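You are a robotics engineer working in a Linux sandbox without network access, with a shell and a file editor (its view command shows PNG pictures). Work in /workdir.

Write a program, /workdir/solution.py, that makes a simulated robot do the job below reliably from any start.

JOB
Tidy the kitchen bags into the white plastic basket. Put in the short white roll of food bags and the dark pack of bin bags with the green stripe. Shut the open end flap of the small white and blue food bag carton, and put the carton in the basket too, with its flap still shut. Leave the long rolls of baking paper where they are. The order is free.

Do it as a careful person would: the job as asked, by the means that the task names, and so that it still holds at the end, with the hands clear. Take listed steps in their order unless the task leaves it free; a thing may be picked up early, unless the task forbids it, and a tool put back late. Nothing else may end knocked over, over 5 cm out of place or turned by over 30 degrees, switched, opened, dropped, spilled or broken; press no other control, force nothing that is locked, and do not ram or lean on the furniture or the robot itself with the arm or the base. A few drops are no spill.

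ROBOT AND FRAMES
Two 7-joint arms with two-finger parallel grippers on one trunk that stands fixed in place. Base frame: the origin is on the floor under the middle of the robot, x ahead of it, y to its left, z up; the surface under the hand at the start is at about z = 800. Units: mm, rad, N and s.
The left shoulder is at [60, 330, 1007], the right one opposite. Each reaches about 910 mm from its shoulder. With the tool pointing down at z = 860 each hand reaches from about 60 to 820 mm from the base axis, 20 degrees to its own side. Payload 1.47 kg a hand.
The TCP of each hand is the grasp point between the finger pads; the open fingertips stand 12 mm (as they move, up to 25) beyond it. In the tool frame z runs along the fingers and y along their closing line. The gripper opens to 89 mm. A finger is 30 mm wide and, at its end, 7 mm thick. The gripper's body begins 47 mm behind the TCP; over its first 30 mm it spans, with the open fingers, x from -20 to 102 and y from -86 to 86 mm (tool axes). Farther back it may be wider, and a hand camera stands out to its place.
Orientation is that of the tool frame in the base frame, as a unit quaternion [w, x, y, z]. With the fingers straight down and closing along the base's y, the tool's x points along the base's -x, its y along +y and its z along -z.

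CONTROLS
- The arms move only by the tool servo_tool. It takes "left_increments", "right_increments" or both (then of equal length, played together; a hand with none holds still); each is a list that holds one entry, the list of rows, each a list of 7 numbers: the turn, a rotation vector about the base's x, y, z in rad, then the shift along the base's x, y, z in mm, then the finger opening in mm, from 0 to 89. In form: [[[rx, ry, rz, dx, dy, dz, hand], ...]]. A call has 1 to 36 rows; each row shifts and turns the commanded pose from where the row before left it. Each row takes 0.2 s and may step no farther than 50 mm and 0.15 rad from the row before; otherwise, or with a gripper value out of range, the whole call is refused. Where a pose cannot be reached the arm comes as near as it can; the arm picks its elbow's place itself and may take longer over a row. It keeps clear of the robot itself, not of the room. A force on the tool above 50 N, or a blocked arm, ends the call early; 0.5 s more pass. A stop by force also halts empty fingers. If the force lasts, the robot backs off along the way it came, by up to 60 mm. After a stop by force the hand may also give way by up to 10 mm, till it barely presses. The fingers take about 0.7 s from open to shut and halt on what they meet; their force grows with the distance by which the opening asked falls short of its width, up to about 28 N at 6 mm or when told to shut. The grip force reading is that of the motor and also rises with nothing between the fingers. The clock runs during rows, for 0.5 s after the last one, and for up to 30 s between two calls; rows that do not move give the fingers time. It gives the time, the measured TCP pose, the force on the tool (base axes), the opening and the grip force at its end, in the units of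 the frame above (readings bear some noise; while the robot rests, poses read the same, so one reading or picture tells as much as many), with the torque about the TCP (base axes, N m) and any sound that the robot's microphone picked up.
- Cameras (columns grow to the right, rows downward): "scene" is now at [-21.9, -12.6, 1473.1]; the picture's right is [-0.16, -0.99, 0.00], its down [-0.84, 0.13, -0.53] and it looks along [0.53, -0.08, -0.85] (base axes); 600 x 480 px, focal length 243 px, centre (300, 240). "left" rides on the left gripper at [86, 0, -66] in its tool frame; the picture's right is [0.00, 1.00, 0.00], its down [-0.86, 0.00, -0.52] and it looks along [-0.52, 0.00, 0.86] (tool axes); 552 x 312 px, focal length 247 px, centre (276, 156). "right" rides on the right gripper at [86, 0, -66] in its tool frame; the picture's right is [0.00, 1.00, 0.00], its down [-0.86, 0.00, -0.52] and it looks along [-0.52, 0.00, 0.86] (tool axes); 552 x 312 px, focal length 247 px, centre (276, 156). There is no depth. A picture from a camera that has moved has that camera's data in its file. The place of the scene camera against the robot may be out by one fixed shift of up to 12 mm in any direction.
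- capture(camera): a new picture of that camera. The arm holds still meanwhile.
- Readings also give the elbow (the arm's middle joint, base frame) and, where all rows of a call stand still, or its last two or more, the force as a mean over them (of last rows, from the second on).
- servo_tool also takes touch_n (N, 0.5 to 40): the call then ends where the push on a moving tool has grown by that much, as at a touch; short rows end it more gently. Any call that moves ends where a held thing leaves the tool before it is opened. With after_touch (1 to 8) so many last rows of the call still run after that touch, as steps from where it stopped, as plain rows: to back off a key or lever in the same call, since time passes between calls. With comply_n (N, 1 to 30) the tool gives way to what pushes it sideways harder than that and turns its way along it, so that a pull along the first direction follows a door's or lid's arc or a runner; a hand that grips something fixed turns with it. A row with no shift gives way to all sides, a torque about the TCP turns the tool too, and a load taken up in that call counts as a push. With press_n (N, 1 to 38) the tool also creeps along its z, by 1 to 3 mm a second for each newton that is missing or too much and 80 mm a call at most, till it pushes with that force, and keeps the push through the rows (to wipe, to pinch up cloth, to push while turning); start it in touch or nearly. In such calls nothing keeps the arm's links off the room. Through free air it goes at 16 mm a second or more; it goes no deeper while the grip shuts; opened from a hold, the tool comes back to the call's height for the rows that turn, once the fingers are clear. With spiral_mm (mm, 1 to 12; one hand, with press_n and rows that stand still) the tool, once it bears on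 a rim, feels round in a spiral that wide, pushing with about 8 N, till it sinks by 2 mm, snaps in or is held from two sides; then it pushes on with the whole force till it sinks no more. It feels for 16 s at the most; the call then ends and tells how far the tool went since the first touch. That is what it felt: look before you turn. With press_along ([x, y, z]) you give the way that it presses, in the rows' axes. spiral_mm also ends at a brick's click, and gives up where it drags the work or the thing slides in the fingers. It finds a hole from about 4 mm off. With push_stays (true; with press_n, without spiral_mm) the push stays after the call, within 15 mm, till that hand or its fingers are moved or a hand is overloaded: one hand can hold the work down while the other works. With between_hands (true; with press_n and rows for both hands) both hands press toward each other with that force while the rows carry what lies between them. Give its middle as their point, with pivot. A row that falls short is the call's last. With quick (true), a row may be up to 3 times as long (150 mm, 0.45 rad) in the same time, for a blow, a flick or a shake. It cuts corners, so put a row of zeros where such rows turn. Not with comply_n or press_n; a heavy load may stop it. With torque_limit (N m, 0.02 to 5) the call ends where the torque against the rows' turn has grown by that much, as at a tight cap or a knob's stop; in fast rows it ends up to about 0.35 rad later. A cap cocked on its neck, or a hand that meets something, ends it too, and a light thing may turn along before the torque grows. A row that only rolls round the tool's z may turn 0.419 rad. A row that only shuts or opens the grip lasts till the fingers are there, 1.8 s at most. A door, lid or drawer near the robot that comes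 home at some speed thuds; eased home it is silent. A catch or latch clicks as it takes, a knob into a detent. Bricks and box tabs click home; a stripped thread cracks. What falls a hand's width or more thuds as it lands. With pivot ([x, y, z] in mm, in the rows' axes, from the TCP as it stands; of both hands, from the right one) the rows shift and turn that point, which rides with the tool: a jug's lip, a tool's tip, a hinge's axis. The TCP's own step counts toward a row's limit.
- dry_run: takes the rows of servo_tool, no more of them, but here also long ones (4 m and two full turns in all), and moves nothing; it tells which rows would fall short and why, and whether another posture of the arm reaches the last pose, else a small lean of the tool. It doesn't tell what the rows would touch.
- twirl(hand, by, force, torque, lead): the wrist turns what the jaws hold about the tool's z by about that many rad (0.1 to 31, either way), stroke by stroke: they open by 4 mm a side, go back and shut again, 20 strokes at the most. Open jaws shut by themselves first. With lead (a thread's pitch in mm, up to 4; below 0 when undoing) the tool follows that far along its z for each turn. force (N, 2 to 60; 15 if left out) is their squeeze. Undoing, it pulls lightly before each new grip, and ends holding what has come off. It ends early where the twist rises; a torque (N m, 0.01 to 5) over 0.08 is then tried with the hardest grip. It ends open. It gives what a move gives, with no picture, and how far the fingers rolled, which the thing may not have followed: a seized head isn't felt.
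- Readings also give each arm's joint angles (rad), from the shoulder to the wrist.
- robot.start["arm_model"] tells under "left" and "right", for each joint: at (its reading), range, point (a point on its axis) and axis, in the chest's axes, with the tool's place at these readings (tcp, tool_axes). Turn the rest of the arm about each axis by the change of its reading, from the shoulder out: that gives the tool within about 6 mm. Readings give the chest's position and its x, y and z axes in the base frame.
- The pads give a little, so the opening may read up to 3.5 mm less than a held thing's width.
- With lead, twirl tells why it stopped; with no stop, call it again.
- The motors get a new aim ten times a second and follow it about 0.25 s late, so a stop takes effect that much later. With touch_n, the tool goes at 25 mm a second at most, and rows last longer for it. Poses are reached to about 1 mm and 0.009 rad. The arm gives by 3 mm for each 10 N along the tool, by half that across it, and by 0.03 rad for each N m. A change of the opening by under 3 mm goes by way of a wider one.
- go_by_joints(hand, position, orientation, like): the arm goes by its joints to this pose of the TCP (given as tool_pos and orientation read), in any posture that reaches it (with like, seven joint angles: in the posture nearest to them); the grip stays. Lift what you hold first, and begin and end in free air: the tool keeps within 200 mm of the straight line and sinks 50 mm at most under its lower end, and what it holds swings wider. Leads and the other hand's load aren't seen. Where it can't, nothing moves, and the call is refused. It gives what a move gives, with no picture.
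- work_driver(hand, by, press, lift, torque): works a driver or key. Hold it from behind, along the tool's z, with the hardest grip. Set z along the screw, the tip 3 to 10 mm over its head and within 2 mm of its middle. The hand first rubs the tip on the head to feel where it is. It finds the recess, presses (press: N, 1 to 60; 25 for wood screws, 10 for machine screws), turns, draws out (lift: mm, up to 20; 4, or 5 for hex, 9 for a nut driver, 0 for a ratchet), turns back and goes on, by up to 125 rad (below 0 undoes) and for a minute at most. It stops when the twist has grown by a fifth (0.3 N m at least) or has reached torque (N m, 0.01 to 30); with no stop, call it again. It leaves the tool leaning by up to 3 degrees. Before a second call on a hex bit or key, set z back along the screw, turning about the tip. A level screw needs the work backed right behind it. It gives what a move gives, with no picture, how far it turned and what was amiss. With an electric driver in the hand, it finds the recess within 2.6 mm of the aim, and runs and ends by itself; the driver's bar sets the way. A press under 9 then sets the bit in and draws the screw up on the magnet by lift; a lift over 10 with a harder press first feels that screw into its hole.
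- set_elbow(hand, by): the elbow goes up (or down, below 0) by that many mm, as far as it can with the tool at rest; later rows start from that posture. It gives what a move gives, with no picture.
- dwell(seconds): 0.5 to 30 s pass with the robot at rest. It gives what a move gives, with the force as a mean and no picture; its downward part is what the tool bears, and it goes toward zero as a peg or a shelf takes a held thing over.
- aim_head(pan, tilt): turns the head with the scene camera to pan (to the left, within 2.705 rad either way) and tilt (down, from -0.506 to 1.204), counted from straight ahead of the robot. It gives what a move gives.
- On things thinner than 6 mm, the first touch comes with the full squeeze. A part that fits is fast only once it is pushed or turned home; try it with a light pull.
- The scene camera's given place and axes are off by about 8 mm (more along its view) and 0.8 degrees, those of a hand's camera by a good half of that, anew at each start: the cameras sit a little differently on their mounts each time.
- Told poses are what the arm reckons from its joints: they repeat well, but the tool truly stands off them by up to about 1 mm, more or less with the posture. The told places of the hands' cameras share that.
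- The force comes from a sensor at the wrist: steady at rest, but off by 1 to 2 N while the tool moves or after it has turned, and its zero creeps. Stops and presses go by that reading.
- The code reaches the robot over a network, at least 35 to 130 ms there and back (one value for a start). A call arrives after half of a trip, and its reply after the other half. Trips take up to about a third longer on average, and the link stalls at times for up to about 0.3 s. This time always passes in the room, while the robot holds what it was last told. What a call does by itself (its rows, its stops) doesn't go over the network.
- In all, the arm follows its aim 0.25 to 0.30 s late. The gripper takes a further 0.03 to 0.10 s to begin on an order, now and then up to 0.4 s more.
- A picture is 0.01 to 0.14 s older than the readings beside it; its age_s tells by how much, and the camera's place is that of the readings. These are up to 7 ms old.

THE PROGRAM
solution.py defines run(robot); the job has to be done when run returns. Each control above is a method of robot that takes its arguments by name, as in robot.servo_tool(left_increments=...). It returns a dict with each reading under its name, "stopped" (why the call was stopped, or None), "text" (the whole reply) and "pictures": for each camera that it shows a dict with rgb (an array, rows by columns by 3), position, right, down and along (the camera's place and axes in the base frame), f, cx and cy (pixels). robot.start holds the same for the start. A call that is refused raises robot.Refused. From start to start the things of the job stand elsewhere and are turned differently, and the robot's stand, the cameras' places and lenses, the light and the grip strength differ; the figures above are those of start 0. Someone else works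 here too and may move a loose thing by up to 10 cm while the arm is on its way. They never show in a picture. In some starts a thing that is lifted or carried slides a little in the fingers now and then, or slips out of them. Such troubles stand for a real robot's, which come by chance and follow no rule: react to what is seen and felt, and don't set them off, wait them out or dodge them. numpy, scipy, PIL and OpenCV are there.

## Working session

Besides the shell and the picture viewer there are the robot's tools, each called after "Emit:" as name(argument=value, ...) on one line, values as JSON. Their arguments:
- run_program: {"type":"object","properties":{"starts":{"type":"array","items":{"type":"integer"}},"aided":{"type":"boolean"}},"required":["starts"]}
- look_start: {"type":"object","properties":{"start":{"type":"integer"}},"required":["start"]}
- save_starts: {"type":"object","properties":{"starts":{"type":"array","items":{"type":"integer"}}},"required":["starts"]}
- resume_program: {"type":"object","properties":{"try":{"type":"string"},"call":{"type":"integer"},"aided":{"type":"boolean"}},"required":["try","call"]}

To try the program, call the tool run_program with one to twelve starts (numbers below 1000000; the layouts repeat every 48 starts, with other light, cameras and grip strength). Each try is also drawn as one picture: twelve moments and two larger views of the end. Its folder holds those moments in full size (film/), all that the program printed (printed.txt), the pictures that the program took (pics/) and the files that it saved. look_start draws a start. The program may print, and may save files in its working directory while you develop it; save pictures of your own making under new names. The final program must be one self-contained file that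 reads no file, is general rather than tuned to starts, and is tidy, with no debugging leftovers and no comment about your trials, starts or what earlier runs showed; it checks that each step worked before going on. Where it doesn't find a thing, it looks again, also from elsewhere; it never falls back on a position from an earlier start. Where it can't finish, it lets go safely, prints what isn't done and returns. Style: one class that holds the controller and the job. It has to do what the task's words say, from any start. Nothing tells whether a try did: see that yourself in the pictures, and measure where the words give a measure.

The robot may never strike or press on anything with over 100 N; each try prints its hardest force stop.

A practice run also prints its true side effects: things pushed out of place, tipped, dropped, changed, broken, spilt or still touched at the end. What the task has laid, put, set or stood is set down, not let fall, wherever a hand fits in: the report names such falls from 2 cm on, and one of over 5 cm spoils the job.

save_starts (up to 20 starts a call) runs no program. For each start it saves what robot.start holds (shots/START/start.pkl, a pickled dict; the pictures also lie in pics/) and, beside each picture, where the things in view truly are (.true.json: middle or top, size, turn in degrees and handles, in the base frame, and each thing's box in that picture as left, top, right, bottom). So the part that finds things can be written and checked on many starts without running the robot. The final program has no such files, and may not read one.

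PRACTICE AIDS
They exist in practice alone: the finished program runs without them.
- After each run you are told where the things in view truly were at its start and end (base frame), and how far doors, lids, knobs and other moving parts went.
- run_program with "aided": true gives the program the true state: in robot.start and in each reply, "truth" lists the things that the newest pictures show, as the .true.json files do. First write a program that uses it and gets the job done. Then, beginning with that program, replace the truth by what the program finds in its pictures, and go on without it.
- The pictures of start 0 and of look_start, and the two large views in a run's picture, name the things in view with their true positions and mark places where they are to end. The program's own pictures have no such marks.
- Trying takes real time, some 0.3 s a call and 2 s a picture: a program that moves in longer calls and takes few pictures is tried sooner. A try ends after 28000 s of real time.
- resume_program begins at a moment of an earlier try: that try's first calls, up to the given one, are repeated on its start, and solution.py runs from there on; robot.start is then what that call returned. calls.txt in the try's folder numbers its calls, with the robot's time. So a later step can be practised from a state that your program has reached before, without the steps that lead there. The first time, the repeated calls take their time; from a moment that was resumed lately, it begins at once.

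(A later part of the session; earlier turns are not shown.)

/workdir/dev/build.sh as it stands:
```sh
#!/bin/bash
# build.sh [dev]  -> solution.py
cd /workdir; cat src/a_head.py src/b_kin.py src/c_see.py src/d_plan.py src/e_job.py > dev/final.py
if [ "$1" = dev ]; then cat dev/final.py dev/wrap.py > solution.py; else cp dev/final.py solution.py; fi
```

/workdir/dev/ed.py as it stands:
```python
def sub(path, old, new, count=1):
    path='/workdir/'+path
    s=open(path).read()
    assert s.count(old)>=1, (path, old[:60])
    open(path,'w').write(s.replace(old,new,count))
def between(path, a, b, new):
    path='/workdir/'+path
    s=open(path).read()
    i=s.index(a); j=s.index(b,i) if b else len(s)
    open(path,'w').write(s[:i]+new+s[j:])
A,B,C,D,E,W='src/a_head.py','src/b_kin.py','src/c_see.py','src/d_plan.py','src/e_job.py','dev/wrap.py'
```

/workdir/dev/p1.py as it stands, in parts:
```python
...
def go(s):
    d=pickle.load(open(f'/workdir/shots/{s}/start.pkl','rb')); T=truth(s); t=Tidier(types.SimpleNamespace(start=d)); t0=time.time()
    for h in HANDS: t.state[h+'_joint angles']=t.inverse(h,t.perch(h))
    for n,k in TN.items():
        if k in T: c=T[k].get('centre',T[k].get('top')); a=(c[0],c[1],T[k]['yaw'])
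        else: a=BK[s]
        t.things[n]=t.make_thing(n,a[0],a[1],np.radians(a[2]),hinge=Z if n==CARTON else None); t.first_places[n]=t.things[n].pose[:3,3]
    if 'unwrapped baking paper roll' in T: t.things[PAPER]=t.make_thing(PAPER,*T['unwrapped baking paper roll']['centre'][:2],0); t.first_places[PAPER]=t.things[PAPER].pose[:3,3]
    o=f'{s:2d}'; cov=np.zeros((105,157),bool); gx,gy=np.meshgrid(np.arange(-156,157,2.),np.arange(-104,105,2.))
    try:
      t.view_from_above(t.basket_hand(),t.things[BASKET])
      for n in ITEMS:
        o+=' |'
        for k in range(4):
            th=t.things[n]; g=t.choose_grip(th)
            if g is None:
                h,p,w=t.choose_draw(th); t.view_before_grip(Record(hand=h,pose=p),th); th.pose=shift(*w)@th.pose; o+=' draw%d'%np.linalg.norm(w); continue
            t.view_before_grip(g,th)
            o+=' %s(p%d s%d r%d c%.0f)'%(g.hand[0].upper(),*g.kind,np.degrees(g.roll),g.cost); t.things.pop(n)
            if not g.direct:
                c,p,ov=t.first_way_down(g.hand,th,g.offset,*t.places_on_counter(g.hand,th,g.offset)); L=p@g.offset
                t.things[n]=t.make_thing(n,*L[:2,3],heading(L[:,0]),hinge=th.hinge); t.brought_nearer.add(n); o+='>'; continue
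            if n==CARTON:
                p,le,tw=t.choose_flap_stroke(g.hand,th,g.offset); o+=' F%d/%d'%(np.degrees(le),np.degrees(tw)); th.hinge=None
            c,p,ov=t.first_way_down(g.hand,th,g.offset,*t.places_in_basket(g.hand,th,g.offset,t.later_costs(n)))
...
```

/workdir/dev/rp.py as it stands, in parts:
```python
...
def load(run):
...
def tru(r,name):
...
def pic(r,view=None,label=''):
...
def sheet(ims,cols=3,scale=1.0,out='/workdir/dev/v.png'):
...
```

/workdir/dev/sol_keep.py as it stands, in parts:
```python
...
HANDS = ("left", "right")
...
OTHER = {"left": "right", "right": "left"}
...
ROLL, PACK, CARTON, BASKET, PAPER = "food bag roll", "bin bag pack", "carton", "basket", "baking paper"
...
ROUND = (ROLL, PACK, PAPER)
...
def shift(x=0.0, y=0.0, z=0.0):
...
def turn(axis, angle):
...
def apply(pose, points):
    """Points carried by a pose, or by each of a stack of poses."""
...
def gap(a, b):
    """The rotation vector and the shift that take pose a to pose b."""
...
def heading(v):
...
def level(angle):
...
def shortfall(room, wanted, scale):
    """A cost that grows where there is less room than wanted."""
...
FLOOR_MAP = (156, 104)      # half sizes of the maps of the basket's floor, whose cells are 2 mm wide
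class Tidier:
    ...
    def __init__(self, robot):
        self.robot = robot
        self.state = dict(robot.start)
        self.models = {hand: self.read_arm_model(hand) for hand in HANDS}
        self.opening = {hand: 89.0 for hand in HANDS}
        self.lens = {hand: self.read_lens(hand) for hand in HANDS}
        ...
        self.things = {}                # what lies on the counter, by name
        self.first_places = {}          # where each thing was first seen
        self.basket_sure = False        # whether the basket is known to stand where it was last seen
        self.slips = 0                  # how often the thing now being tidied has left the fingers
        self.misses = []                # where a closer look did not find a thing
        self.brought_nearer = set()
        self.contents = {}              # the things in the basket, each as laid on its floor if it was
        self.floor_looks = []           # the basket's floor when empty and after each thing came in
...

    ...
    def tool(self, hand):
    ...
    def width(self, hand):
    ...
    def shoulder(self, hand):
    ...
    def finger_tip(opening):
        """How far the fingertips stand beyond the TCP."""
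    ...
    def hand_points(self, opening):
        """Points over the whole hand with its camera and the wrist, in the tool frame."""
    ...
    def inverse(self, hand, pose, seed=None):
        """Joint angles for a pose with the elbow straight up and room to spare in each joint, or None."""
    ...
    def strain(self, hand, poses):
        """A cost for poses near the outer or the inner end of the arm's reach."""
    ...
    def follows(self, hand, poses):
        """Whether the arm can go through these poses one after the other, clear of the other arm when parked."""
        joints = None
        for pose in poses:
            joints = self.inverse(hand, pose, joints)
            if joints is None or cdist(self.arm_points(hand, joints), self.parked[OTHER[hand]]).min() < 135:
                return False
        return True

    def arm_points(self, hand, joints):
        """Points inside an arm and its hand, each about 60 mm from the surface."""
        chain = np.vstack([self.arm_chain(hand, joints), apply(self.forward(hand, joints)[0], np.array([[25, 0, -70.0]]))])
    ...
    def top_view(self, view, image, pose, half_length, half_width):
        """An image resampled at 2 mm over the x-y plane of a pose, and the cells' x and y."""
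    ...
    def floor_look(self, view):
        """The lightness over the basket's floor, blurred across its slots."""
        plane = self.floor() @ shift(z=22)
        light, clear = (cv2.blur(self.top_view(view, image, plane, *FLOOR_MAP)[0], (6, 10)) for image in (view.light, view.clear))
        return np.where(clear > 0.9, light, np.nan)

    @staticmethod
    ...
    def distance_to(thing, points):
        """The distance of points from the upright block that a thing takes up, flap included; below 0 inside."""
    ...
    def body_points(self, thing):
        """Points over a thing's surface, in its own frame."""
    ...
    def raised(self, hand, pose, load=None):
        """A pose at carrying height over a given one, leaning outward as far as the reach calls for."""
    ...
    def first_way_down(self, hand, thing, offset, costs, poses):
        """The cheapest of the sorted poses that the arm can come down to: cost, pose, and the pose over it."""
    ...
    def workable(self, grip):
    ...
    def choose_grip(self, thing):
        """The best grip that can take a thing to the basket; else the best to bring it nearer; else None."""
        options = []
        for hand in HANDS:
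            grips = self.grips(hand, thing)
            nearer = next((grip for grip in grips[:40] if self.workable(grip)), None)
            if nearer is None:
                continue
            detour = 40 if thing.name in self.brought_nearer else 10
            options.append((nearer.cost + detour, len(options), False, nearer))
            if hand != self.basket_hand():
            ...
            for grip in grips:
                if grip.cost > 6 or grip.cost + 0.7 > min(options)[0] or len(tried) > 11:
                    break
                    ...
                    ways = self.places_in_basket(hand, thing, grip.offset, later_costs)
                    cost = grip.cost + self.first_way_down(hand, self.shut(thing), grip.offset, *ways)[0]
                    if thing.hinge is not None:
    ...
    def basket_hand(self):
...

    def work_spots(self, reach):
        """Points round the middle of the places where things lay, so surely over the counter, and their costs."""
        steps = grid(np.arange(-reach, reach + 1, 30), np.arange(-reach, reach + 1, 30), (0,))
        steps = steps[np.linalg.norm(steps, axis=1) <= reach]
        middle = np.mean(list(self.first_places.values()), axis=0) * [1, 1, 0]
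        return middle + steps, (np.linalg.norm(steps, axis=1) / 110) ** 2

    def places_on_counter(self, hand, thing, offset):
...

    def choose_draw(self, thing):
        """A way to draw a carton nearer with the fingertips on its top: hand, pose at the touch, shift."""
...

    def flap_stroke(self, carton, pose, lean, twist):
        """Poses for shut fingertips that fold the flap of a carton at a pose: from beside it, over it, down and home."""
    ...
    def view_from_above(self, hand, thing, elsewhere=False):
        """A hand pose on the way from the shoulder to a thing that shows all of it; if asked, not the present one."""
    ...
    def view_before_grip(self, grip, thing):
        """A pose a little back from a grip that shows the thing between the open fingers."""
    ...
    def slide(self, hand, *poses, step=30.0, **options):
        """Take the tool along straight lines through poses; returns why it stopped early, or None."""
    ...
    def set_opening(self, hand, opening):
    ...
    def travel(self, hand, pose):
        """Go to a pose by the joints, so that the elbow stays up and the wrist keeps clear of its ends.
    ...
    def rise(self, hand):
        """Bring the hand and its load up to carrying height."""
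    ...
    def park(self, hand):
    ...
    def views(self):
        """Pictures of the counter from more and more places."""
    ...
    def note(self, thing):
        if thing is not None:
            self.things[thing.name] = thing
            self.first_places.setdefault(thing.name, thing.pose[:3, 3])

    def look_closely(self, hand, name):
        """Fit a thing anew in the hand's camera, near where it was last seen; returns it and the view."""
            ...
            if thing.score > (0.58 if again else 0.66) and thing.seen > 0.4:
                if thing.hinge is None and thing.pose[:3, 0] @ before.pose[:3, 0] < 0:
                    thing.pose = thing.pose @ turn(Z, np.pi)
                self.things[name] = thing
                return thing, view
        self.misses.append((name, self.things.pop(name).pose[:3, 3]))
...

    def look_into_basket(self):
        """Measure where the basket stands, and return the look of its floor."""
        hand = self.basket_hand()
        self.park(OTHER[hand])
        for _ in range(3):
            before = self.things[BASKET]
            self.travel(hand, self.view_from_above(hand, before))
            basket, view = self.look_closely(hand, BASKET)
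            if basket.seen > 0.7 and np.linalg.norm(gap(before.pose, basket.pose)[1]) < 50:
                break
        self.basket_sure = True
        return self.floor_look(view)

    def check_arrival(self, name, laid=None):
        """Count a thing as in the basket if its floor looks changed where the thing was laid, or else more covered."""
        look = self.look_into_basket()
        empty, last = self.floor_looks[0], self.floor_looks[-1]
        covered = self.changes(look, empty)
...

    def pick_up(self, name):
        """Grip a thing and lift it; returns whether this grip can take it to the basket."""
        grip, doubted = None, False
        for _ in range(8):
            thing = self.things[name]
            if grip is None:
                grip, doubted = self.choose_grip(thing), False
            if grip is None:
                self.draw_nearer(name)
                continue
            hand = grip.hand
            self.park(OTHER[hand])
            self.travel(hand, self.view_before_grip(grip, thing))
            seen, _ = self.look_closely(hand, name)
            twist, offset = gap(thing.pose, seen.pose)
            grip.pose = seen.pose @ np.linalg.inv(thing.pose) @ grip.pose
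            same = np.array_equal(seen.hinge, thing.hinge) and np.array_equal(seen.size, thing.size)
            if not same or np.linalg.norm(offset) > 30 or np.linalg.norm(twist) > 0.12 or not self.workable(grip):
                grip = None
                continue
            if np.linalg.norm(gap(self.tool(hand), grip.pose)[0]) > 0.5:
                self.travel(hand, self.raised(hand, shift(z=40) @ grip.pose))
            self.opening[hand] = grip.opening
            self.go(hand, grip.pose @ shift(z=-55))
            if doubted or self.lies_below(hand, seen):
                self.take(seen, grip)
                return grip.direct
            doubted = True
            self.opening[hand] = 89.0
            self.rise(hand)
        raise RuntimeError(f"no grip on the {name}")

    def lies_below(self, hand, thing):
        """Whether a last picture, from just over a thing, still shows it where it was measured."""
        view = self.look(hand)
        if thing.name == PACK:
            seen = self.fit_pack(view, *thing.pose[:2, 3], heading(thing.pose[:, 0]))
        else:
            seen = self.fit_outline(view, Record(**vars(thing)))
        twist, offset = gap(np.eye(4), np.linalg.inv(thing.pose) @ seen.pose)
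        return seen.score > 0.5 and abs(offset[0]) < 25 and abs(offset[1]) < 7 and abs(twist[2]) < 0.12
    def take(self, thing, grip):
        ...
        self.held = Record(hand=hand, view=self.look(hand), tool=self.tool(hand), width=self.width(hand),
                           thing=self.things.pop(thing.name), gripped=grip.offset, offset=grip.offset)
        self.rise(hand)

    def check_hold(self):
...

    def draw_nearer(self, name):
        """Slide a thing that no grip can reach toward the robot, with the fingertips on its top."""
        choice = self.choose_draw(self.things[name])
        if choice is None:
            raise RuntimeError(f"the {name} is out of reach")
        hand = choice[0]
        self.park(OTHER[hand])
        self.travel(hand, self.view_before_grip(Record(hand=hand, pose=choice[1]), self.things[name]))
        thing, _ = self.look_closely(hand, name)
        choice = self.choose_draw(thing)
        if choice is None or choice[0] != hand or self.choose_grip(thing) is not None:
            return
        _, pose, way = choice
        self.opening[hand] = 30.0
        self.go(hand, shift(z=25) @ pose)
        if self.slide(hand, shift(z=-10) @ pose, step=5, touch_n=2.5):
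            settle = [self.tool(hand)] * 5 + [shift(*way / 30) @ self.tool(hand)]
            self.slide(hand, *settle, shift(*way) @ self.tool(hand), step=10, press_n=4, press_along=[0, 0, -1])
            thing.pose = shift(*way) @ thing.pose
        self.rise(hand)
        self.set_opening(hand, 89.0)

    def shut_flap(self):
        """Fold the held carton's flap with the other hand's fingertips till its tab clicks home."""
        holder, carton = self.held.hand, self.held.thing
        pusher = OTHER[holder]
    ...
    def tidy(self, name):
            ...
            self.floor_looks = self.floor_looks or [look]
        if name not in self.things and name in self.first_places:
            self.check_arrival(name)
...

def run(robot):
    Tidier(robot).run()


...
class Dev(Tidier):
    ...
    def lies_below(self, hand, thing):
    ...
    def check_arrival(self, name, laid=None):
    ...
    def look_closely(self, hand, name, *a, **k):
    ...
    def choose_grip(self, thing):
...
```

```bash
cd /workdir; rm -rf src_bak2; cp -r src src_bak2; cd dev; cat > e1.py <<'EOF'
from ed import *
# 1 knuckles
sub(B,'''            joints = self.inverse(hand, pose, joints)
            if joints is None or cdist(self.arm_points(hand, joints), self.parked[OTHER[hand]]).min() < 135:
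                return False
''','''            joints = self.inverse(hand, pose, joints)
            if joints is None:
                return False
            wide_parts = apply(pose, np.array([[0, 50, -60], [0, -50, -60], [70, 0, -80.0]]))
            if cdist(np.vstack([self.arm_points(hand, joints), wide_parts]), self.parked[OTHER[hand]]).min() < 135:
                return False
''')
sub(B,'''        self.first_places = {}          # where each thing was first seen
''','''        self.first_poses = {}           # how each thing lay when it was first seen
''')
sub(B,'''        self.brought_nearer = set()
''','''        self.failed_grips = []
        self.brought_nearer = set()
        self.basket_view = None         # the tool pose for looking into the basket, in the basket's frame
''')
sub(D,'''        middle = np.mean(list(self.first_places.values()), axis=0) * [1, 1, 0]
        return middle + steps, (np.linalg.norm(steps, axis=1) / 110) ** 2
''','''        return self.middle_of_work() + steps, (np.linalg.norm(steps, axis=1) / 110) ** 2
''')
sub(D,'''    def work_spots(self, reach):
        """Points round the middle of the places where things lay, so surely over the counter, and their costs."""
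''','''    def middle_of_work(self):
        """The middle of the places where things lay, so surely a point over the counter."""
        return np.mean([pose[:3, 3] for pose in self.first_poses.values()], axis=0) * [1, 1, 0]

    def work_spots(self, reach):
        """Points round the middle of the work, and their costs."""
''')
# 2 failed grips
sub(D,'''            grips = self.grips(hand, thing)
            nearer =''','''            failed = [grip.kind for grip in self.failed_grips
                      if grip.hand == hand and np.linalg.norm(gap(grip.pose, thing.pose)[1]) < 90]
            grips = [grip for grip in self.grips(hand, thing) if grip.kind not in failed]
            nearer =''')
sub(D,'''            options.append((nearer.cost + detour, len(options), False, nearer))''','''            options.append((nearer.cost + detour + 6 * len(failed), len(options), False, nearer))''')
sub(D,'''                if grip.cost > 6 or grip.cost + 0.7 > min(options)[0] or len(tried) > 11:''','''                cost = grip.cost + 6 * len(failed)
                if grip.cost > 6 or cost + 0.7 > min(options)[0] or len(tried) > 11:''')
sub(D,'''                    cost = grip.cost + self.first_way_down(''','''                    cost += self.first_way_down(''')
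between(D,'    def choose_draw(self, thing):','    def flap_stroke(','''    def touches(self, thing):
        """Ways to set the fingertips on a thing, astride it if it is round: cost, pose, opening, and which way is up."""
        if thing.name in ROUND:
            opening, height = 0.65 * thing.size[1], 0.38 * thing.size[2]
            turns = product((0, 15, -15, 30, -30), (0, 180))
        else:
            opening, height = 30.0, thing.size[2] / 2
            turns = product((0,), range(0, 360, 20))
        for (roll, yaw), pitch in product(np.radians(list(turns)), np.radians((0, 12, 25, 33, 40, 46, 52))):
            top = thing.pose @ turn(X, roll) @ shift(z=height) @ turn(Z, yaw)
            pose = top @ turn(Y, np.pi + pitch) @ shift(15 * (pitch > 0), 0, -self.finger_tip(opening))
            yield pitch + 2 * abs(roll), pose, opening, top[:3, 2]

    def choose_draw(self, thing):
        """A way to draw a thing that cannot be gripped into the open, with the fingertips on top of it; or None."""
        body, middle = apply(thing.pose, self.body_points(thing)), thing.pose[:3, 3] * [1, 1, 0]
        shares = np.linspace(0, 1, 7)[:, None, None]
        ways = []
        for angle, length in product(np.radians(np.arange(0, 360, 15)), (80, 120, 160, 200)):
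            way = length * level(heading(thing.pose[:, 0]) + angle)
            room = self.room(body + way * shares, but=[thing.name])
            left = min(np.linalg.norm((middle + way - self.shoulder(hand))[:2]) for hand in HANDS)
            cost = (shortfall(room.min(), min(room[0], 45), 12) + shortfall(room[-1], 60, 25) + shortfall(-left, -650, 40)
                    + (np.linalg.norm(middle + way - self.middle_of_work()) / 250) ** 2 + length / 400
                    + (thing.name in ROUND) * np.sin(angle) ** 2)
            ways.append((cost, len(ways), way))
        options = []
        for touch_cost, pose, opening, up in self.touches(thing):
            points = apply(pose, self.hand_points(opening))
            for way_cost, _, way in sorted(ways)[:8]:
                room = self.room(np.vstack([points + way * shares, [points + 30 * up]]), but=[thing.name]).min()
                for hand in HANDS:
                    cost = touch_cost + way_cost + shortfall(room, 18, 8) + 1e3 * (room < 2) + self.strain(hand, pose)
                    options.append((cost, len(options), Record(hand=hand, pose=pose, opening=opening, up=up, way=way)))
        for cost, _, draw in sorted(options)[:200]:
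            poses = [shift(*25 * draw.up) @ draw.pose, draw.pose, shift(*draw.way) @ draw.pose]
            if cost < 1e3 and self.follows(draw.hand, poses):
                return draw
        return None

    def way_out(self, thing):
        """The shortest level shift that takes a thing out from under the basket's rim."""
        basket, body = self.things[BASKET], apply(thing.pose, self.body_points(thing))
        ways = [length * level(heading(basket.pose[:, 0]) + k * np.pi / 4) for length in range(0, 61, 12) for k in range(8)]
        return next((way for way in ways if self.distance_to(basket, body + way).min() > 8), ways[0])

''')
sub(E,'''            self.things[thing.name] = thing
            self.first_places.setdefault(thing.name, thing.pose[:3, 3])
''','''            first = self.first_poses.setdefault(thing.name, thing.pose)
            if thing.hinge is None and thing.pose[:3, 0] @ first[:3, 0] < 0:
                thing.pose = thing.pose @ turn(Z, np.pi)
            self.things[thing.name] = thing
''')
sub(E,'''                if thing.hinge is None and thing.pose[:3, 0] @ before.pose[:3, 0] < 0:
                    thing.pose = thing.pose @ turn(Z, np.pi)
                self.things[name] = thing
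''','''                if thing.hinge is None and thing.pose[:3, 0] @ before.pose[:3, 0] < 0:
                    thing.pose = thing.pose @ turn(Z, np.pi)
                self.things[name] = thing
''')
sub(E,'name in self.first_places','name in self.first_poses')
between(E,'    def look_into_basket(self):','    def check_arrival(','''    def look_into_basket(self):
        """Measure where the basket stands, and return the look of its floor, each time from the same side."""
        hand = self.basket_hand()
        self.park(OTHER[hand])
        for _ in range(3):
            before = self.things[BASKET]
            usual = self.basket_view is not None and self.follows(hand, [before.pose @ self.basket_view])
            self.travel(hand, before.pose @ self.basket_view if usual else self.view_from_above(hand, before))
            basket, view = self.look_closely(hand, BASKET)
            if basket.seen > 0.7 and np.linalg.norm(gap(before.pose, basket.pose)[1]) < (15 if usual else 50):
                break
        if self.basket_view is None:
            self.basket_view = np.linalg.inv(basket.pose) @ self.tool(hand)
        self.basket_sure = True
        return self.floor_look(view)

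''')
between(E,'    def pick_up(self, name):','    def lies_below(','''    def pick_up(self, name):
        """Grip a thing and lift it; returns whether this grip can take it to the basket."""
        for _ in range(8):
            grip = self.choose_grip(self.things[name])
            if grip is None:
                self.draw_nearer(name)
                continue
            try:
                if self.reach_for(name, grip):
                    self.take(self.things[name], grip)
                    break
            except RuntimeError:
                self.failed_grips.append(grip)
                raise
        else:
            raise RuntimeError(f"no grip on the {name}")
        way = self.way_out(self.held.thing)
        if way.any():
            self.slide(grip.hand, shift(*way + 6 * Z) @ self.tool(grip.hand), step=12)
        self.rise(grip.hand)
        return grip.direct

    def reach_for(self, name, grip):
        """Bring the open fingers just over a grip, looking on the way; returns whether the grip still suits."""
        hand = grip.hand
        self.park(OTHER[hand])
        for second in (False, True):
            thing = self.things[name]
            self.travel(hand, self.view_before_grip(grip, thing))
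            seen, _ = self.look_closely(hand, name)
            twist, offset = gap(thing.pose, seen.pose)
            same = np.array_equal(seen.hinge, thing.hinge) and np.array_equal(seen.size, thing.size)
            if not same or np.linalg.norm(offset) > 30 or np.linalg.norm(twist) > 0.12:
                return False
            grip.pose = seen.pose @ np.linalg.inv(thing.pose) @ grip.pose
            if not self.workable(grip):
                return False
            if np.linalg.norm(gap(self.tool(hand), grip.pose)[0]) > 0.5:
                self.travel(hand, self.raised(hand, shift(z=40) @ grip.pose))
            self.opening[hand] = grip.opening
            self.go(hand, grip.pose @ shift(z=-55))
            if second or self.lies_below(hand, seen):
                return True
            self.opening[hand] = 89.0
            self.rise(hand)

''')
sub(E,'''gripped=grip.offset, offset=grip.offset)
        self.rise(hand)
''','''gripped=grip.offset, offset=grip.offset)
''')
between(E,'    def draw_nearer(self, name):','    def shut_flap(','''    def draw_nearer(self, name):
        """Slide a thing that is too far off or too hemmed in for a grip into the open."""
        draw = self.choose_draw(self.things[name])
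        if draw is None:
            raise RuntimeError(f"the {name} is out of reach")
        hand = draw.hand
        self.park(OTHER[hand])
        self.travel(hand, self.view_before_grip(draw, self.things[name]))
        thing, _ = self.look_closely(hand, name)
        draw = self.choose_draw(thing)
        if draw is None or draw.hand != hand or self.choose_grip(thing) is not None:
            return
        if np.linalg.norm(gap(self.tool(hand), draw.pose)[0]) > 0.5:
            self.travel(hand, self.view_before_grip(draw, thing))
        self.set_opening(hand, draw.opening)
        self.go(hand, shift(*25 * draw.up) @ draw.pose)
        if self.slide(hand, shift(*-10 * draw.up) @ draw.pose, step=5, touch_n=2.5):
            touch = self.tool(hand)
            self.slide(hand, *[touch] * 5, shift(*draw.way / 30) @ touch, shift(*draw.way) @ touch,
                       step=10, press_n=4, press_along=[0, 0, -1])
            thing.pose = shift(*draw.way) @ thing.pose
        self.rise(hand)
        self.set_opening(hand, 89.0)

''')
sub(C,'''        light, clear = (cv2.blur(self.top_view(view, image, plane, *FLOOR_MAP)[0], (6, 10)) for image in (view.light, view.clear))
''','''        light, clear = (cv2.blur(self.top_view(view, image, plane, *FLOOR_MAP)[0], (6, 10))
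                        for image in (view.light * (1 - view.colour), view.clear))
''')
sub(W,'''def run(robot):
    job = Dev(robot)
''','''RESUME = '/workdir/runs/024_start5'


def run(robot):
    if 'arm_model' not in robot.start:
        now = robot.start
        robot.start = pickle.load(open(RESUME + '/views.pkl', 'rb'))['start']
        job = Dev(robot)
        job.state.update(now)
        job.opening = {h: round(job.width(h)) for h in HANDS}
    else:
        job = Dev(robot)
''')
sub('dev/p1.py','t.first_places[n]=t.things[n].pose[:3,3]','t.first_poses[n]=t.things[n].pose')
sub('dev/p1.py','t.first_places[PAPER]=t.things[PAPER].pose[:3,3]','t.first_poses[PAPER]=t.things[PAPER].pose')
sub('dev/p1.py',"h,p,w=t.choose_draw(th); t.view_before_grip(Record(hand=h,pose=p),th); th.pose=shift(*w)@th.pose; o+=' draw%d'%np.linalg.norm(w)","dr=t.choose_draw(th); t.view_before_grip(dr,th); th.pose=shift(*dr.way)@th.pose; o+=' draw%s%d/%d'%(dr.hand[0],np.linalg.norm(dr.way),np.degrees(np.arccos(-dr.pose[2,2])))")
EOF
python3 e1.py; ./build.sh dev; (python3 p1.py 'range(0,48,2)' > o1.txt &  python3 p1.py 'range(1,48,2)' > o2.txt; wait); cat o1.txt o2.txt | sort -n | cut -c1-200
```

```text
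 0 | R(p10 s0 r0 c0) [-96 0 x r15 c0.4] | R(p0 s0 r0 c0) [42 -42 l r15 c1.3] | L(p20 s0 r0 c1)> R(p0 s0 r0 c0) F45/0 [42 48 l r15 c1.9] 7s
 1 | R(p10 s0 r0 c0) [-96 0 x r15 c0.7] | R(p20 s0 r-10 c1) [42 48 l r22 c1.2] | L(p20 s0 r0 c1)> R(p10 s0 r0 c1) F45/0 [42 -42 l r15 c1.2] 6s
 2 | R(p10 s0 r0 c0) [-96 0 x r15 c0.4] | R(p0 s0 r0 c0) [42 -42 l r15 c1.3] | R(p0 s0 r0 c0) F45/0 [42 48 l r15 c1.9] 6s
 3 | R(p10 s0 r0 c0) [-96 0 x r15 c0.4] | R(p0 s0 r-10 c0) [42 -42 l r15 c1.2] | R(p10 s15 r0 c2) F45/0 [42 48 l r15 c2.1] 6s
 4 | R(p10 s0 r0 c0) [-96 0 x r15 c0.4] | R(p0 s0 r0 c0) [42 -42 l r15 c1.3] | R(p30 s0 r0 c2) F45/0 [42 42 l r15 c2.1] 5s
 5 | R(p10 s0 r0 c0) [96 0 x r15 c0.4] | R(p0 s0 r0 c0) [-42 -42 l r15 c1.3] | R(p30 s-15 r0 c3) F25/90 [-42 48 l r22 c2.9] 7s
 6 | R(p10 s0 r0 c0) [96 0 x r15 c0.4] | R(p0 s0 r0 c0) [-42 -42 l r15 c1.3] | L(p30 s15 r0 c2)> R(p0 s0 r0 c0) F45/0 [-42 48 l r15 c1.9] 7s
 7 | R(p10 s0 r0 c0) [96 0 x r15 c0.4] | R(p20 s0 r0 c1) [-42 42 l r15 c1.4] | R(p40 s35 r0 c5)> R(p0 s0 r0 c0) F45/0 [-42 -48 l r15 c1.9] 5s
 8 | R(p10 s0 r0 c0) [96 0 x r15 c0.4] | R(p0 s0 r0 c0) [-42 -42 l r15 c1.3] | R(p20 s-15 r0 c2) F45/0 [-42 48 l r15 c2.7] 6s
 9 | R(p0 s15 r0 c0) [-96 0 x r15 c0.4] | R(p0 s0 r0 c0) [42 -42 l r15 c1.3] | L(p30 s15 r0 c2)> R(p10 s15 r0 c2) F45/0 [42 48 l r15 c2.1] 7s
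10 | L(p10 s0 r0 c0) [96 0 x r15 c0.4] | L(p0 s0 r0 c0) [-42 42 l r15 c1.3] | L(p0 s0 r0 c0) F45/0 [-42 -48 l r15 c1.9] 5s
11 | R(p10 s0 r0 c0) [96 0 x r15 c0.4] | R(p0 s0 r0 c0) [-42 42 l r15 c1.3] | R(p20 s0 r0 c2) F25/0 [-42 -42 l r15 c1.6] 6s
12 | R(p10 s0 r0 c0) [-96 0 x r15 c0.4] | R(p0 s0 r20 c1) [42 48 l r15 c0.9] | drawl200/40 R(p20 s-15 r0 c1) F45/0 [42 -42 l r15 c1.0] 6s
13 | R(p10 s0 r0 c0) [-96 0 x r15 c0.4] | R(p20 s0 r10 c1) [42 -42 l r15 c1.2] | L(p0 s0 r0 c1)> R(p0 s0 r0 c0) F45/0 [42 48 l r15 c1.9] 7s
14 | R(p10 s0 r0 c0) [-96 0 x r15 c0.4] | R(p0 s0 r0 c0) [42 -42 l r15 c1.3] | R(p-10 s-15 r0 c1) F45/0 [42 48 l r15 c2.4] 7s
15 | R(p10 s0 r0 c0) [-96 0 x r15 c0.4] | R(p0 s0 r0 c0) [42 -42 l r15 c1.3] | R(p0 s-15 r0 c1) F45/0 [42 48 l r15 c1.9] 6s
16 | R(p10 s0 r0 c0) [-96 0 x r15 c0.7] | R(p10 s0 r20 c1) [42 -48 l r15 c1.0] | L(p0 s0 r0 c0)> R(p10 s0 r0 c1) F45/0 [42 42 l r15 c1.4] 5s
17 | R(p10 s0 r0 c0) [-96 0 x r15 c0.4] | R(p0 s0 r0 c0) [42 42 l r15 c1.3] | L(p0 s0 r0 c0)> R(p20 s0 r0 c2) F45/0 [42 -42 l r15 c1.6] 6s
18 | R(p10 s0 r0 c0) [-96 0 x r15 c0.4] | R(p0 s0 r0 c0) [42 42 l r15 c1.3] | R(p0 s0 r0 c0) F45/0 [42 -36 l r8 c1.6] 6s
19 | R(p10 s0 r0 c0) [-96 0 x r15 c0.4] | R(p10 s0 r10 c1) [42 42 l r15 c1.2] | R(p20 s0 r0 c2) F25/0 [42 -42 l r15 c1.6] 6s
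20 | R(p10 s0 r0 c0) [96 0 x r15 c0.4] | R(p20 s15 r20 c3) [-42 -48 l r15 c1.1] | L(p20 s15 r0 c1)> R(p0 s0 r0 c0) F45/0 [-42 42 l r15 c1.2] 6s
21 | R(p10 s0 r0 c0) [-96 0 x r15 c0.4] | R(p10 s0 r-20 c1) [42 48 l r15 c0.9] | L(p-10 s0 r0 c1)> R(p0 s0 r0 c0) F45/0 [42 -42 l r15 c0.9] 4s
22 | R(p10 s0 r0 c0) [-96 0 x r15 c0.4] | R(p10 s0 r0 c0) [42 42 l r15 c1.3] | R(p-10 s0 r0 c1) F45/0 [42 -42 l r15 c1.6] 6s
23 | R(p10 s0 r0 c0) [-96 0 x r15 c0.4] | L(p10 s15 r10 c1)> R(p0 s0 r0 c0) [42 42 l r15 c1.3] | L(p40 s15 r0 c4)> R(p0 s0 r0 c0) F45/0 [42 -36 l r8 c1.6] 7s
24 | R(p10 s0 r0 c0) [88 0 x r8 c0.7] | R(p10 s0 r0 c0) [16 0 x r0 c3.0] | L(p0 s0 r0 c0)> R(p20 s-15 r0 c1) F45/0 [-72 0 x r0 c1.1] 6s
25 | R(p10 s0 r0 c0) [96 0 x r15 c0.4] | R(p0 s0 r0 c0) [-42 42 l r15 c1.3] | R(p30 s0 r0 c2) F45/0 [-42 -42 l r15 c2.1] 5s
26 | R(p10 s0 r0 c0) [-96 0 x r15 c0.4] | R(p0 s0 r0 c0) [42 42 l r15 c1.3] | L(p0 s0 r0 c0)> R(p0 s0 r0 c0) F45/0 [42 -36 l r8 c1.6] 5s
27 | R(p10 s0 r0 c0) [-96 0 x r15 c0.4] | R(p0 s0 r0 c0) [42 -42 l r15 c1.3] | R(p-20 s-15 r0 c2) F45/0 [42 48 l r15 c2.9] 7s
28 | R(p10 s0 r0 c0) [-96 0 x r15 c0.4] | R(p0 s0 r0 c0) [42 -42 l r15 c1.3] | drawl200/40 R(p-20 s0 r0 c1) F45/0 [42 48 l r15 c2.7] 7s
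29 | R(p10 s0 r0 c0) [96 0 x r15 c0.4] | R(p0 s0 r0 c0) [-42 -42 l r15 c1.3] | L(p0 s0 r0 c0)> R(p0 s0 r0 c0) F45/0 [-42 48 l r15 c1.9] 6s
30 | R(p10 s0 r0 c0) [-96 0 x r15 c0.4] | R(p0 s0 r0 c0) [42 42 l r15 c1.3] | L(p0 s0 r0 c0)> R(p0 s0 r0 c0) F45/0 [42 -36 l r8 c1.6] 6s
31 | R(p10 s0 r0 c0) [-96 0 x r15 c0.7] | R(p10 s0 r-10 c1) [42 48 l r22 c1.3] | L(p-20 s0 r0 c3)> R(p10 s0 r0 c1) F45/0 [42 -42 l r15 c1.6] 7s
32 | R(p10 s0 r0 c0) [96 0 x r15 c0.4] | R(p0 s0 r0 c0) [-42 42 l r15 c1.3] | R(p0 s0 r0 c0) F45/0 [-42 -36 l r8 c1.6] 6s
33 | R(p10 s0 r0 c0) [-80 0 x r0 c0.2] | R(p10 s0 r0 c0) [-8 0 x r0 c2.7] | L(p-20 s0 r0 c1)> R(p20 s-15 r0 c1) F45/0 [80 0 x r8 c1.3] 7s
34 | R(p10 s0 r0 c0) [-96 0 x r15 c0.4] | R(p0 s0 r0 c0) [42 -42 l r15 c1.3] | R(p-30 s-35 r0 c4) F45/0 [42 48 l r22 c2.9] 5s
35 | R(p10 s0 r0 c0) [-96 0 x r15 c0.4] | R(p0 s0 r0 c0) [42 42 l r15 c1.3] | R(p20 s-15 r0 c2) F45/0 [42 -42 l r15 c1.6] 5s
36 | R(p10 s0 r0 c0) [-96 0 x r15 c0.4] | R(p0 s0 r0 c0) [42 -42 l r15 c1.3] | drawl200/32 R(p10 s15 r0 c2) F45/0 [42 48 l r15 c2.1] 6s
37 | R(p10 s0 r0 c0) [-96 0 x r15 c0.4] | R(p0 s0 r0 c0) [42 -42 l r15 c1.3] | L(p20 s0 r0 c1)> R(p0 s0 r0 c0) F45/0 [42 48 l r15 c1.9] 5s
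38 | R(p10 s0 r0 c0) [-96 0 x r15 c0.4] | R(p0 s0 r-10 c1) [42 -42 l r15 c1.2] | R(p20 s0 r0 c2) F25/0 [42 48 l r15 c2.9] 6s
39 | R(p10 s0 r0 c0) [96 0 x r15 c0.4] | R(p0 s0 r10 c0) [-42 42 l r15 c1.2] | R(p10 s0 r0 c1) F45/0 [-42 -48 l r15 c2.1] 6s
40 | R(p20 s0 r0 c0) [-88 0 x r8 c0.7] | R(p20 s15 r0 c1) [-16 0 x r0 c2.0] | L(p30 s0 r0 c1)> R(p20 s0 r0 c1) F25/0 [72 0 x r0 c1.7] 7s
41 | R(p10 s0 r0 c0) [96 0 x r15 c0.4] | R(p0 s0 r0 c0) [-42 -42 l r15 c1.3] | R(p10 s0 r0 c1) F45/0 [-42 48 l r15 c2.4] 5s
42 | R(p10 s0 r0 c0) [-96 0 x r15 c0.4] | R(p0 s0 r10 c0) [42 -42 l r15 c1.2] | R(p0 s0 r0 c0) F45/0 [42 48 l r15 c2.2] 8s
43 | R(p10 s0 r0 c0) [96 0 x r15 c0.4] | R(p10 s0 r20 c2) [-42 48 l r15 c0.9] | L(p40 s0 r0 c4)> R(p0 s0 r0 c0) F45/0 [-42 -42 l r15 c0.9] 4s
44 | R(p10 s0 r0 c0) [-96 0 x r15 c0.4] | R(p0 s0 r0 c0) [42 42 l r15 c1.5] | drawl200/32 R(p20 s0 r0 c2) F25/0 [42 -48 l r15 c2.7] 6s
45 | R(p10 s0 r0 c0) [96 0 x r15 c0.7] | R(p10 s0 r0 c0) [-42 42 l r15 c1.4] | R(p10 s0 r0 c1) F45/0 [-42 -42 l r15 c1.8] 5s
46 | R(p10 s0 r-10 c1) [-96 0 x r15 c0.3] | R(p10 s15 r20 c2) [42 48 l r15 c0.9] | L(p30 s0 r0 c1)> R(p-20 s0 r0 c1) F45/0 [42 -42 l r15 c1.0] 6s
47 | R(p10 s0 r0 c0) [-96 0 x r15 c0.8] | R(p10 s0 r-20 c3) [42 48 l r22 c1.3] | R(p40 s-15 r0 c5) F0/0 [42 -36 l r15 c1.6] 4s
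```

Emit:
resume_program(try="runs/024_start5", call=19, aided=true)

```text
start 5: the program crashed; ended at 38 s after 0 calls; force stops 0; side effects: none; picture: runs/026_start5/film.png
truly, at the start (base frame, mm): food bag roll middle [520.0, -7.0, 820.0], turned 28.0 degrees; white basket top [586.0, -424.0, 804.0], turned 97.0 degrees; carton flap middle [650.0, 37.0, 857.0], turned to 99.2 degrees (shut 0.0, open 170.0); food bag carton middle [761.0, -11.0, 826.0], turned 157.0 degrees; roll of bin bags middle [381.0, 117.0, 826.0], turned -91.0 degrees; rear dust tab middle [669.0, 5.0, 827.0], turned to 0.0 degrees (shut 0.0, open 150.0); unwrapped baking paper roll middle [665.0, 248.0, 825.0], turned 0.0 degrees
truly, at the end (base frame, mm): food bag roll middle [634.0, -179.0, 821.0], turned 28.0 degrees; white basket top [586.0, -424.0, 804.0], turned 97.0 degrees; carton flap middle [650.0, 37.0, 857.0], turned to 99.2 degrees (shut 0.0, open 170.0); food bag carton middle [761.0, -11.0, 826.0], turned 157.0 degrees; roll of bin bags middle [381.0, 117.0, 826.0], turned -91.0 degrees; rear dust tab middle [669.0, 5.0, 827.0], turned to 0.0 degrees (shut 0.0, open 150.0); unwrapped baking paper roll middle [665.0, 248.0, 825.0], turned 0.0 degrees; white basket middle [586.0, -424.0, 857.0], turned 97.0 degrees
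truly, parts that move: carton flap turns from 0 (shut) to 170 (open) degrees: 99.2 at the start, 99.2 to 99.2 on the way, 99.2 at the end; rear dust tab turns from 0 (shut) to 150 (open) degrees: 0 at the start, 0 to 0 on the way, 0 at the end; kitchen scale tare button slides from 0 (shut) to 2 (open) mm: -0 at the start, -0 to -0 on the way, -0 at the end; second drawer slides from 0 (shut) to 595 (open) mm: 0 at the start, 0 to 0 on the way, 0 at the end
Traceback (most recent call last):
  File "solution.py", line 1647, in run
    job = Dev(robot)
  File "solution.py", line 1522, in __init__
    super().__init__(robot)
    ~~~~~~~~~~~~~~~~^^^^^^^
  File "solution.py", line 110, in __init__
    self.lens = {hand: self.read_lens(hand) for hand in HANDS}
                       ~~~~~~~~~~~~~~^^^^^^
  File "solution.py", line 140, in read_lens
    picture = self.robot.start["pictures"][hand]
              ~~~~~~~~~~~~~~~~~~~~~~~~~~~~^^^^^^
KeyError: 'left'
```

```bash
cd /workdir/dev; python3 - <<'EOF'
from ed import *
sub(W,"if 'arm_model' not in robot.start:","if robot.start['clock'] > 0:")
EOF
./build.sh dev
```

```text
(no output)
```

Emit:
resume_program(try="runs/024_start5", call=19, aided=true)

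```text
start 5: the program ran to its end; ended at 488 s after 238 calls; force stops 0; side effects: none; picture: runs/027_start5/film.png
truly, at the start (base frame, mm): food bag roll middle [520.0, -7.0, 820.0], turned 28.0 degrees; white basket top [586.0, -424.0, 804.0], turned 97.0 degrees; carton flap middle [650.0, 37.0, 857.0], turned to 99.2 degrees (shut 0.0, open 170.0); food bag carton middle [761.0, -11.0, 826.0], turned 157.0 degrees; roll of bin bags middle [381.0, 117.0, 826.0], turned -91.0 degrees; rear dust tab middle [669.0, 5.0, 827.0], turned to 0.0 degrees (shut 0.0, open 150.0); unwrapped baking paper roll middle [665.0, 248.0, 825.0], turned 0.0 degrees
truly, at the end (base frame, mm): food bag roll middle [632.0, -206.0, 820.0], turned 30.0 degrees; carton flap middle [627.0, -282.0, 828.0], turned to 0.0 degrees (shut 0.0, open 170.0); food bag carton middle [632.0, -375.0, 830.0], turned 93.0 degrees; roll of bin bags middle [539.0, -385.0, 829.0], turned 98.0 degrees
truly, parts that move: carton flap turns from 0 (shut) to 170 (open) degrees: 99.2 at the start, -0 to 99.2 on the way, 0 at the end; rear dust tab turns from 0 (shut) to 150 (open) degrees: 0 at the start, 0 to 0 on the way, 0 at the end; front dust tab turns from 0 (shut) to 150 (open) degrees: 0 at the start, 0 to 0 on the way, 0 at the end; top drawer slides from 0 (shut) to 595 (open) mm: 0 at the start, 0 to 0 on the way, 0 at the end; second drawer slides from 0 (shut) to 595 (open) mm: 0 at the start, 0 to 0 on the way, 0 at the end; kitchen scale tare button slides from 0 (shut) to 2 (open) mm: -0 at the start, -0 to -0 on the way, -0 at the end; third drawer slides from 0 (shut) to 595 (open) mm: 0 at the start, 0 to 0 on the way, 0 at the end; end cupboard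 door turns from 0 (shut) to 108 (open) degrees: 0 at the start, 0 to 0 on the way, 0 at the end
Setback 88 no grip on the food bag roll
Setback 134 the food bag roll is out of reach
Setback 134 the food bag roll is out of reach
Setback 134 the food bag roll is out of reach
Setback 155 the bin bag pack slipped from the fingers
Setback 175 the bin bag pack slipped from the fingers
Setback 236 the food bag roll is out of reach
Setback 236 the food bag roll is out of reach
Setback 236 the food bag roll is out of reach
Setback 236 the food bag roll is out of reach
Not done: the food bag roll is not in the basket.
```

```bash
cd /workdir; head -60 runs/027_start5/log.txt | cut -c1-170; sed -n 14,30p runs/027_start5/calls.log | cut -c1-190; cd dev; cat > q3.py <<'EOF'
from rp import *
import sys
d=load(sys.argv[1]); a,b=int(sys.argv[2]),int(sys.argv[3])
ims=[]
for r in d['views']:
    if a<=r['n']<=b:
        print(r['n'],r['camera'],[ (np.round(x[0]).tolist(),round(np.degrees(x[1]))) for x in (tru(r,BASKET),tru(r,ROLL),tru(r,PACK),tru(r,CARTON)) if x])
        ims.append(pic(r))
sheet(ims[:12],3,.7)
EOF
python3 q3.py 027_start5 10 134
```

```text
[  0   38]  tidy food bag roll
[  7   46]     found basket (578,-424) y97 sc 1.00 seen 0.87 z1.00  | err [-8.0, -0.0] dyaw -0.0
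[  7   46]     found paper (684,252) y0 sc 0.91 seen 1.00 z1.01  | err [19.0, 4.0] dyaw 0.4
[  7   46]     found carton (745,-5) y157 sc 0.94 seen 1.00 z1.03 h[0, 0, 1]99  | err [-16.0, 6.0] dyaw -0.2
[  7   46]     found roll (633,-191) y28 sc 1.00 seen 1.00 z1.01  | err [-9.0, 3.0] dyaw 0.1
[  7   46]     found pack (373,117) y90 sc 1.00 seen 1.00 z1.00  | err [-8.0, 0.0] dyaw 1.0
[ 10   56]     close right basket (587,-423) y97 sc 0.86 seen 0.91 z1.00  | err [1.0, 1.0] dyaw 0.1
[ 10   56]   pick_up food bag roll
[ 10   56]      grip None cpu 0.5
[ 10   56]    draw_nearer food bag roll
[ 16   68]       close left roll (634,-190) y27 sc 1.00 seen 1.00 z1.07  | err [-8.0, 4.0] dyaw -0.7
[ 16   68]       grip None cpu 0.5
[ 19   75]     stopped servo_tool stopped in row 8 (left hand): TOUCH; the c [[0.4, 0.3, 0.8], [0.4, 0.6, 0.2]]
[ 22   83]      grip right cost 0.1 kind (10, 0) roll 0 open 76.0 direct True cpu 1.3
[ 28   94]      close right roll (638,-186) y28 sc 1.00 seen 0.72 z1.04  | err [2.0, 5.0] dyaw -0.4
[ 28   94]      grip None cpu 0.5
[ 28   94]    draw_nearer food bag roll
[ 35  108]       close left roll (629,-186) y28 sc 1.00 seen 1.00 z1.07  | err [-7.0, 5.0] dyaw -0.4
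[ 35  108]       grip None cpu 0.5
[ 38  114]     stopped servo_tool stopped in row 8 (left hand): TOUCH; the c [[-0.6, 0.3, 0.8], [0.3, 0.5, 0.0]]
[ 41  123]      grip right cost 0.1 kind (10, 0) roll 0 open 76.0 direct True cpu 1.3
[ 48  135]      close right roll (630,-179) y28 sc 1.00 seen 0.73 z1.03  | err [0.0, 4.0] dyaw -0.0
[ 48  135]      grip None cpu 0.5
[ 48  135]    draw_nearer food bag roll
[ 55  149]       close left roll (620,-179) y28 sc 1.00 seen 1.00 z1.07  | err [-10.0, 4.0] dyaw -0.2
[ 55  149]       grip None cpu 0.5
[ 58  156]     stopped servo_tool stopped in row 7 (left hand): TOUCH; the c [[-0.4, 0.5, 2.4], [0.4, 0.5, 0.1]]
[ 61  164]      grip right cost 0.1 kind (10, 0) roll 0 open 76.0 direct True cpu 1.3
[ 68  177]      close right roll (630,-178) y28 sc 1.00 seen 0.71 z1.03  | err [1.0, 5.0] dyaw -0.1
[ 68  177]      grip None cpu 0.4
[ 68  177]    draw_nearer food bag roll
[ 75  191]       close left roll (620,-178) y28 sc 1.00 seen 1.00 z1.06  | err [-9.0, 5.0] dyaw -0.1
[ 75  191]       grip None cpu 0.3
[ 78  197]     stopped servo_tool stopped in row 7 (left hand): TOUCH; the c [[0.0, 0.1, 0.5], [0.6, 0.2, 0.0]]
[ 81  204]      grip right cost 0.1 kind (10, 0) roll 0 open 76.0 direct True cpu 1.0
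[ 88  218]      close right roll (629,-178) y28 sc 1.00 seen 0.71 z1.04  | err [1.0, 5.0] dyaw -0.1
[ 88  218]  SETBACK no grip on the food bag roll
[ 88  218]  tidy food bag roll
[ 89  220]   pick_up food bag roll
[ 89  220]      grip None cpu 0.4
[ 89  220]    draw_nearer food bag roll
[ 95  231]       close left roll (620,-178) y28 sc 1.00 seen 1.00 z1.07  | err [-8.0, 5.0] dyaw -0.1
[ 95  231]       grip None cpu 0.3
[ 98  237]     stopped servo_tool stopped in row 7 (left hand): TOUCH; the c [[-0.5, 0.2, 2.1], [0.2, 0.6, 0.0]]
[101  245]      grip right cost 0.1 kind (10, 0) roll 0 open 76.0 direct True cpu 0.9
[108  257]      close right roll (622,-177) y29 sc 1.00 seen 0.74 z1.04  | err [1.0, 5.0] dyaw 0.1
[108  257]      grip None cpu 0.4
[108  257]    draw_nearer food bag roll
[115  270]       close left roll (612,-178) y29 sc 1.00 seen 1.00 z1.07  | err [-9.0, 4.0] dyaw 0.0
[115  270]       grip None cpu 0.4
[118  276]     stopped servo_tool stopped in row 8 (left hand): TOUCH; the c [[0.1, 0.0, 1.5], [0.7, 0.5, -0.1]]
[121  283]      grip right cost 0.1 kind (10, 0) roll 0 open 76.0 direct True cpu 1.1
[127  296]      close right roll (626,-205) y30 sc 0.95 seen 0.89 z1.04  | err [-6.0, 1.0] dyaw -0.5
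[127  296]      grip None cpu 0.3
[127  296]    draw_nearer food bag roll
[134  310]       close left roll (636,-212) y30 sc 0.95 seen 1.00 z1.08  | err [4.0, -6.0] dyaw -0.3
[134  310]      grip None cpu 0.3
[134  310]    draw_nearer food bag roll
[134  310]  SETBACK the food bag roll is out of reach
[134  310]  tidy food bag roll
14 65.9 go_by_joints   left pos [475.6, 144.9, 1127.0] w 88.8 gf 0.1 F [0.2, 0.7, -1.8] T [-0.16, 0.02, -0.02] q [0.37, -0.26, -0.02, 1.93, 0.15, 1.24, -1.37]  
15 67.7 go_by_joints   left pos [572.6, -132.5, 976.4] w 88.8 gf 0.1 F [0.2, 0.2, -0.6] T [-0.05, 0.02, -0.01] q [0.66, 0.44, 0.04, 1.62, 0.3, 0.63, -2.16]  
16 67.7 capture left    
17 70.1 servo_tool   left pos [573.6, -131.2, 977.1] w 25.5 gf 0.0 F [0.3, 0.2, -0.4] T [-0.04, 0.05, -0.01] q [0.66, 0.43, 0.04, 1.63, 0.31, 0.61, -2.17]  
18 72.3 servo_tool   left pos [617.6, -161.0, 877.8] w 25.5 gf 0.1 F [-0.1, 0.4, -0.4] T [-0.06, -0.02, 0.0] q [0.64, 0.74, 0.08, 1.43, 0.3, 0.52, -2.21]  
19 74.6 servo_tool  {'touch_n': 2.5} left pos [625.9, -173.5, 855.1] w 25.5 gf 0.4 F [0.4, 0.3, 0.8] T [-0.06, 0.0, -0.01] q [0.63, 0.82, 0.09, 1.35, 0.29, 0.5, -2.21] stopped in row 8 (left
20 78.8 servo_tool  {'press_n': 4} left pos [525.3, -108.2, 830.9] w 25.5 gf 0.0 F [0.4, -0.3, 1.6] T [-0.04, -0.01, 0.0] q [0.53, 0.52, 0.24, 1.97, 0.39, 0.18, -2.32]  
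21 80.7 servo_tool   left pos [524.4, -108.0, 985.7] w 25.5 gf 0.1 F [0.0, -0.3, -0.3] T [0.01, 0.0, 0.01] q [0.55, 0.25, 0.18, 1.86, 0.27, 0.56, -2.14]  
22 82.7 servo_tool   left pos [524.3, -108.2, 985.9] w 88.8 gf 0.0 F [0.1, -0.1, 0.0] T [0.02, 0.02, -0.02] q [0.55, 0.25, 0.18, 1.86, 0.27, 0.55, -2.14]  
23 85.9 go_by_joints   left pos [449.0, 153.7, 1117.7] w 88.8 gf 0.1 F [0.1, 0.3, -1.9] T [-0.09, -0.01, -0.02] q [0.26, -0.36, 0.08, 2.05, 0.16, 1.22, -1.37]  
24 87.6 go_by_joints   left pos [330.2, 330.0, 1199.9] w 88.8 gf 0.1 F [0.3, 0.8, -2.3] T [-0.13, 0.07, 0.0] q [0.0, -0.58, -0.0, 1.88, 0.0, 1.84, -0.54]  
25 90.2 go_by_joints   left pos [173.4, 574.4, 1199.8] w 88.8 gf 0.1 F [-0.2, 0.4, -0.9] T [-0.06, -0.03, -0.01] q [-1.11, -0.58, -0.02, 1.88, -0.01, 1.84, 1.06]  
26 92.6 go_by_joints   right pos [329.3, -330.7, 1199.6] w 88.8 gf 0.0 F [0.2, -0.1, 0.0] T [0.02, 0.02, -0.01] q [0.02, -0.58, -0.01, 1.88, -0.01, 1.84, 0.48]  
27 94.5 go_by_joints   right pos [535.2, -123.2, 955.6] w 88.8 gf 0.2 F [0.4, 0.2, 0.2] T [-0.03, 0.06, 0.0] q [0.27, 0.05, 0.14, 2.06, 0.0, 0.86, -0.07]  
28 94.5 capture right    
29 96.8 servo_tool   right pos [535.4, -123.5, 975.5] w 88.8 gf 0.1 F [0.3, -0.2, -0.3] T [0.02, 0.05, 0.0] q [0.26, 0.04, 0.14, 2.03, 0.01, 0.91, -0.07]  
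30 98.6 go_by_joints   right pos [329.4, -330.4, 1199.8] w 88.8 gf 0.0 F [0.1, 0.0, 0.2] T [-0.01, 0.02, -0.01] q [0.01, -0.58, -0.01, 1.88, -0.0, 1.83, 0.5]  
10 right [([586.0, -424.0, 804.0], 97), ([642.0, -194.0, 821.0], 28), ([381.0, 117.0, 826.0], -91), ([761.0, -11.0, 826.0], 157)]
16 left [([586.0, -424.0, 804.0], 97), ([642.0, -194.0, 821.0], 28), ([381.0, 117.0, 826.0], -91), ([761.0, -11.0, 826.0], 157)]
28 right [([586.0, -424.0, 804.0], 97), ([636.0, -191.0, 821.0], 28), ([381.0, 117.0, 826.0], -91), ([761.0, -11.0, 826.0], 157)]
35 left [([586.0, -424.0, 804.0], 97), ([636.0, -191.0, 821.0], 28), ([381.0, 117.0, 826.0], -91), ([761.0, -11.0, 826.0], 157)]
48 right [([586.0, -424.0, 804.0], 97), ([630.0, -183.0, 821.0], 28), ([381.0, 117.0, 826.0], -91), ([761.0, -11.0, 826.0], 157)]
55 left [([586.0, -424.0, 804.0], 97), ([630.0, -183.0, 821.0], 28), ([381.0, 117.0, 826.0], -91), ([761.0, -11.0, 826.0], 157)]
68 right [([586.0, -424.0, 804.0], 97), ([629.0, -183.0, 820.0], 28), ([381.0, 117.0, 826.0], -91), ([761.0, -11.0, 826.0], 157)]
75 left [([586.0, -424.0, 804.0], 97), ([629.0, -183.0, 820.0], 28), ([381.0, 117.0, 826.0], -91), ([761.0, -11.0, 826.0], 157)]
88 right [([586.0, -424.0, 804.0], 97), ([628.0, -183.0, 821.0], 28), ([381.0, 117.0, 826.0], -91), ([761.0, -11.0, 826.0], 157)]
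95 left [([586.0, -424.0, 804.0], 97), ([628.0, -183.0, 821.0], 28), ([381.0, 117.0, 826.0], -91), ([761.0, -11.0, 826.0], 157)]
108 right [([586.0, -424.0, 804.0], 97), ([621.0, -182.0, 821.0], 29), ([381.0, 117.0, 826.0], -91), ([761.0, -11.0, 826.0], 157)]
115 left [([586.0, -424.0, 804.0], 97), ([621.0, -182.0, 821.0], 29), ([381.0, 117.0, 826.0], -91), ([761.0, -11.0, 826.0], 157)]
127 right [([586.0, -424.0, 804.0], 97), ([632.0, -206.0, 820.0], 30), ([381.0, 117.0, 826.0], -91), ([761.0, -11.0, 826.0], 157)]
134 left [([586.0, -424.0, 804.0], 97), ([632.0, -206.0, 820.0], 30), ([381.0, 117.0, 826.0], -91), ([761.0, -11.0, 826.0], 157)]
```

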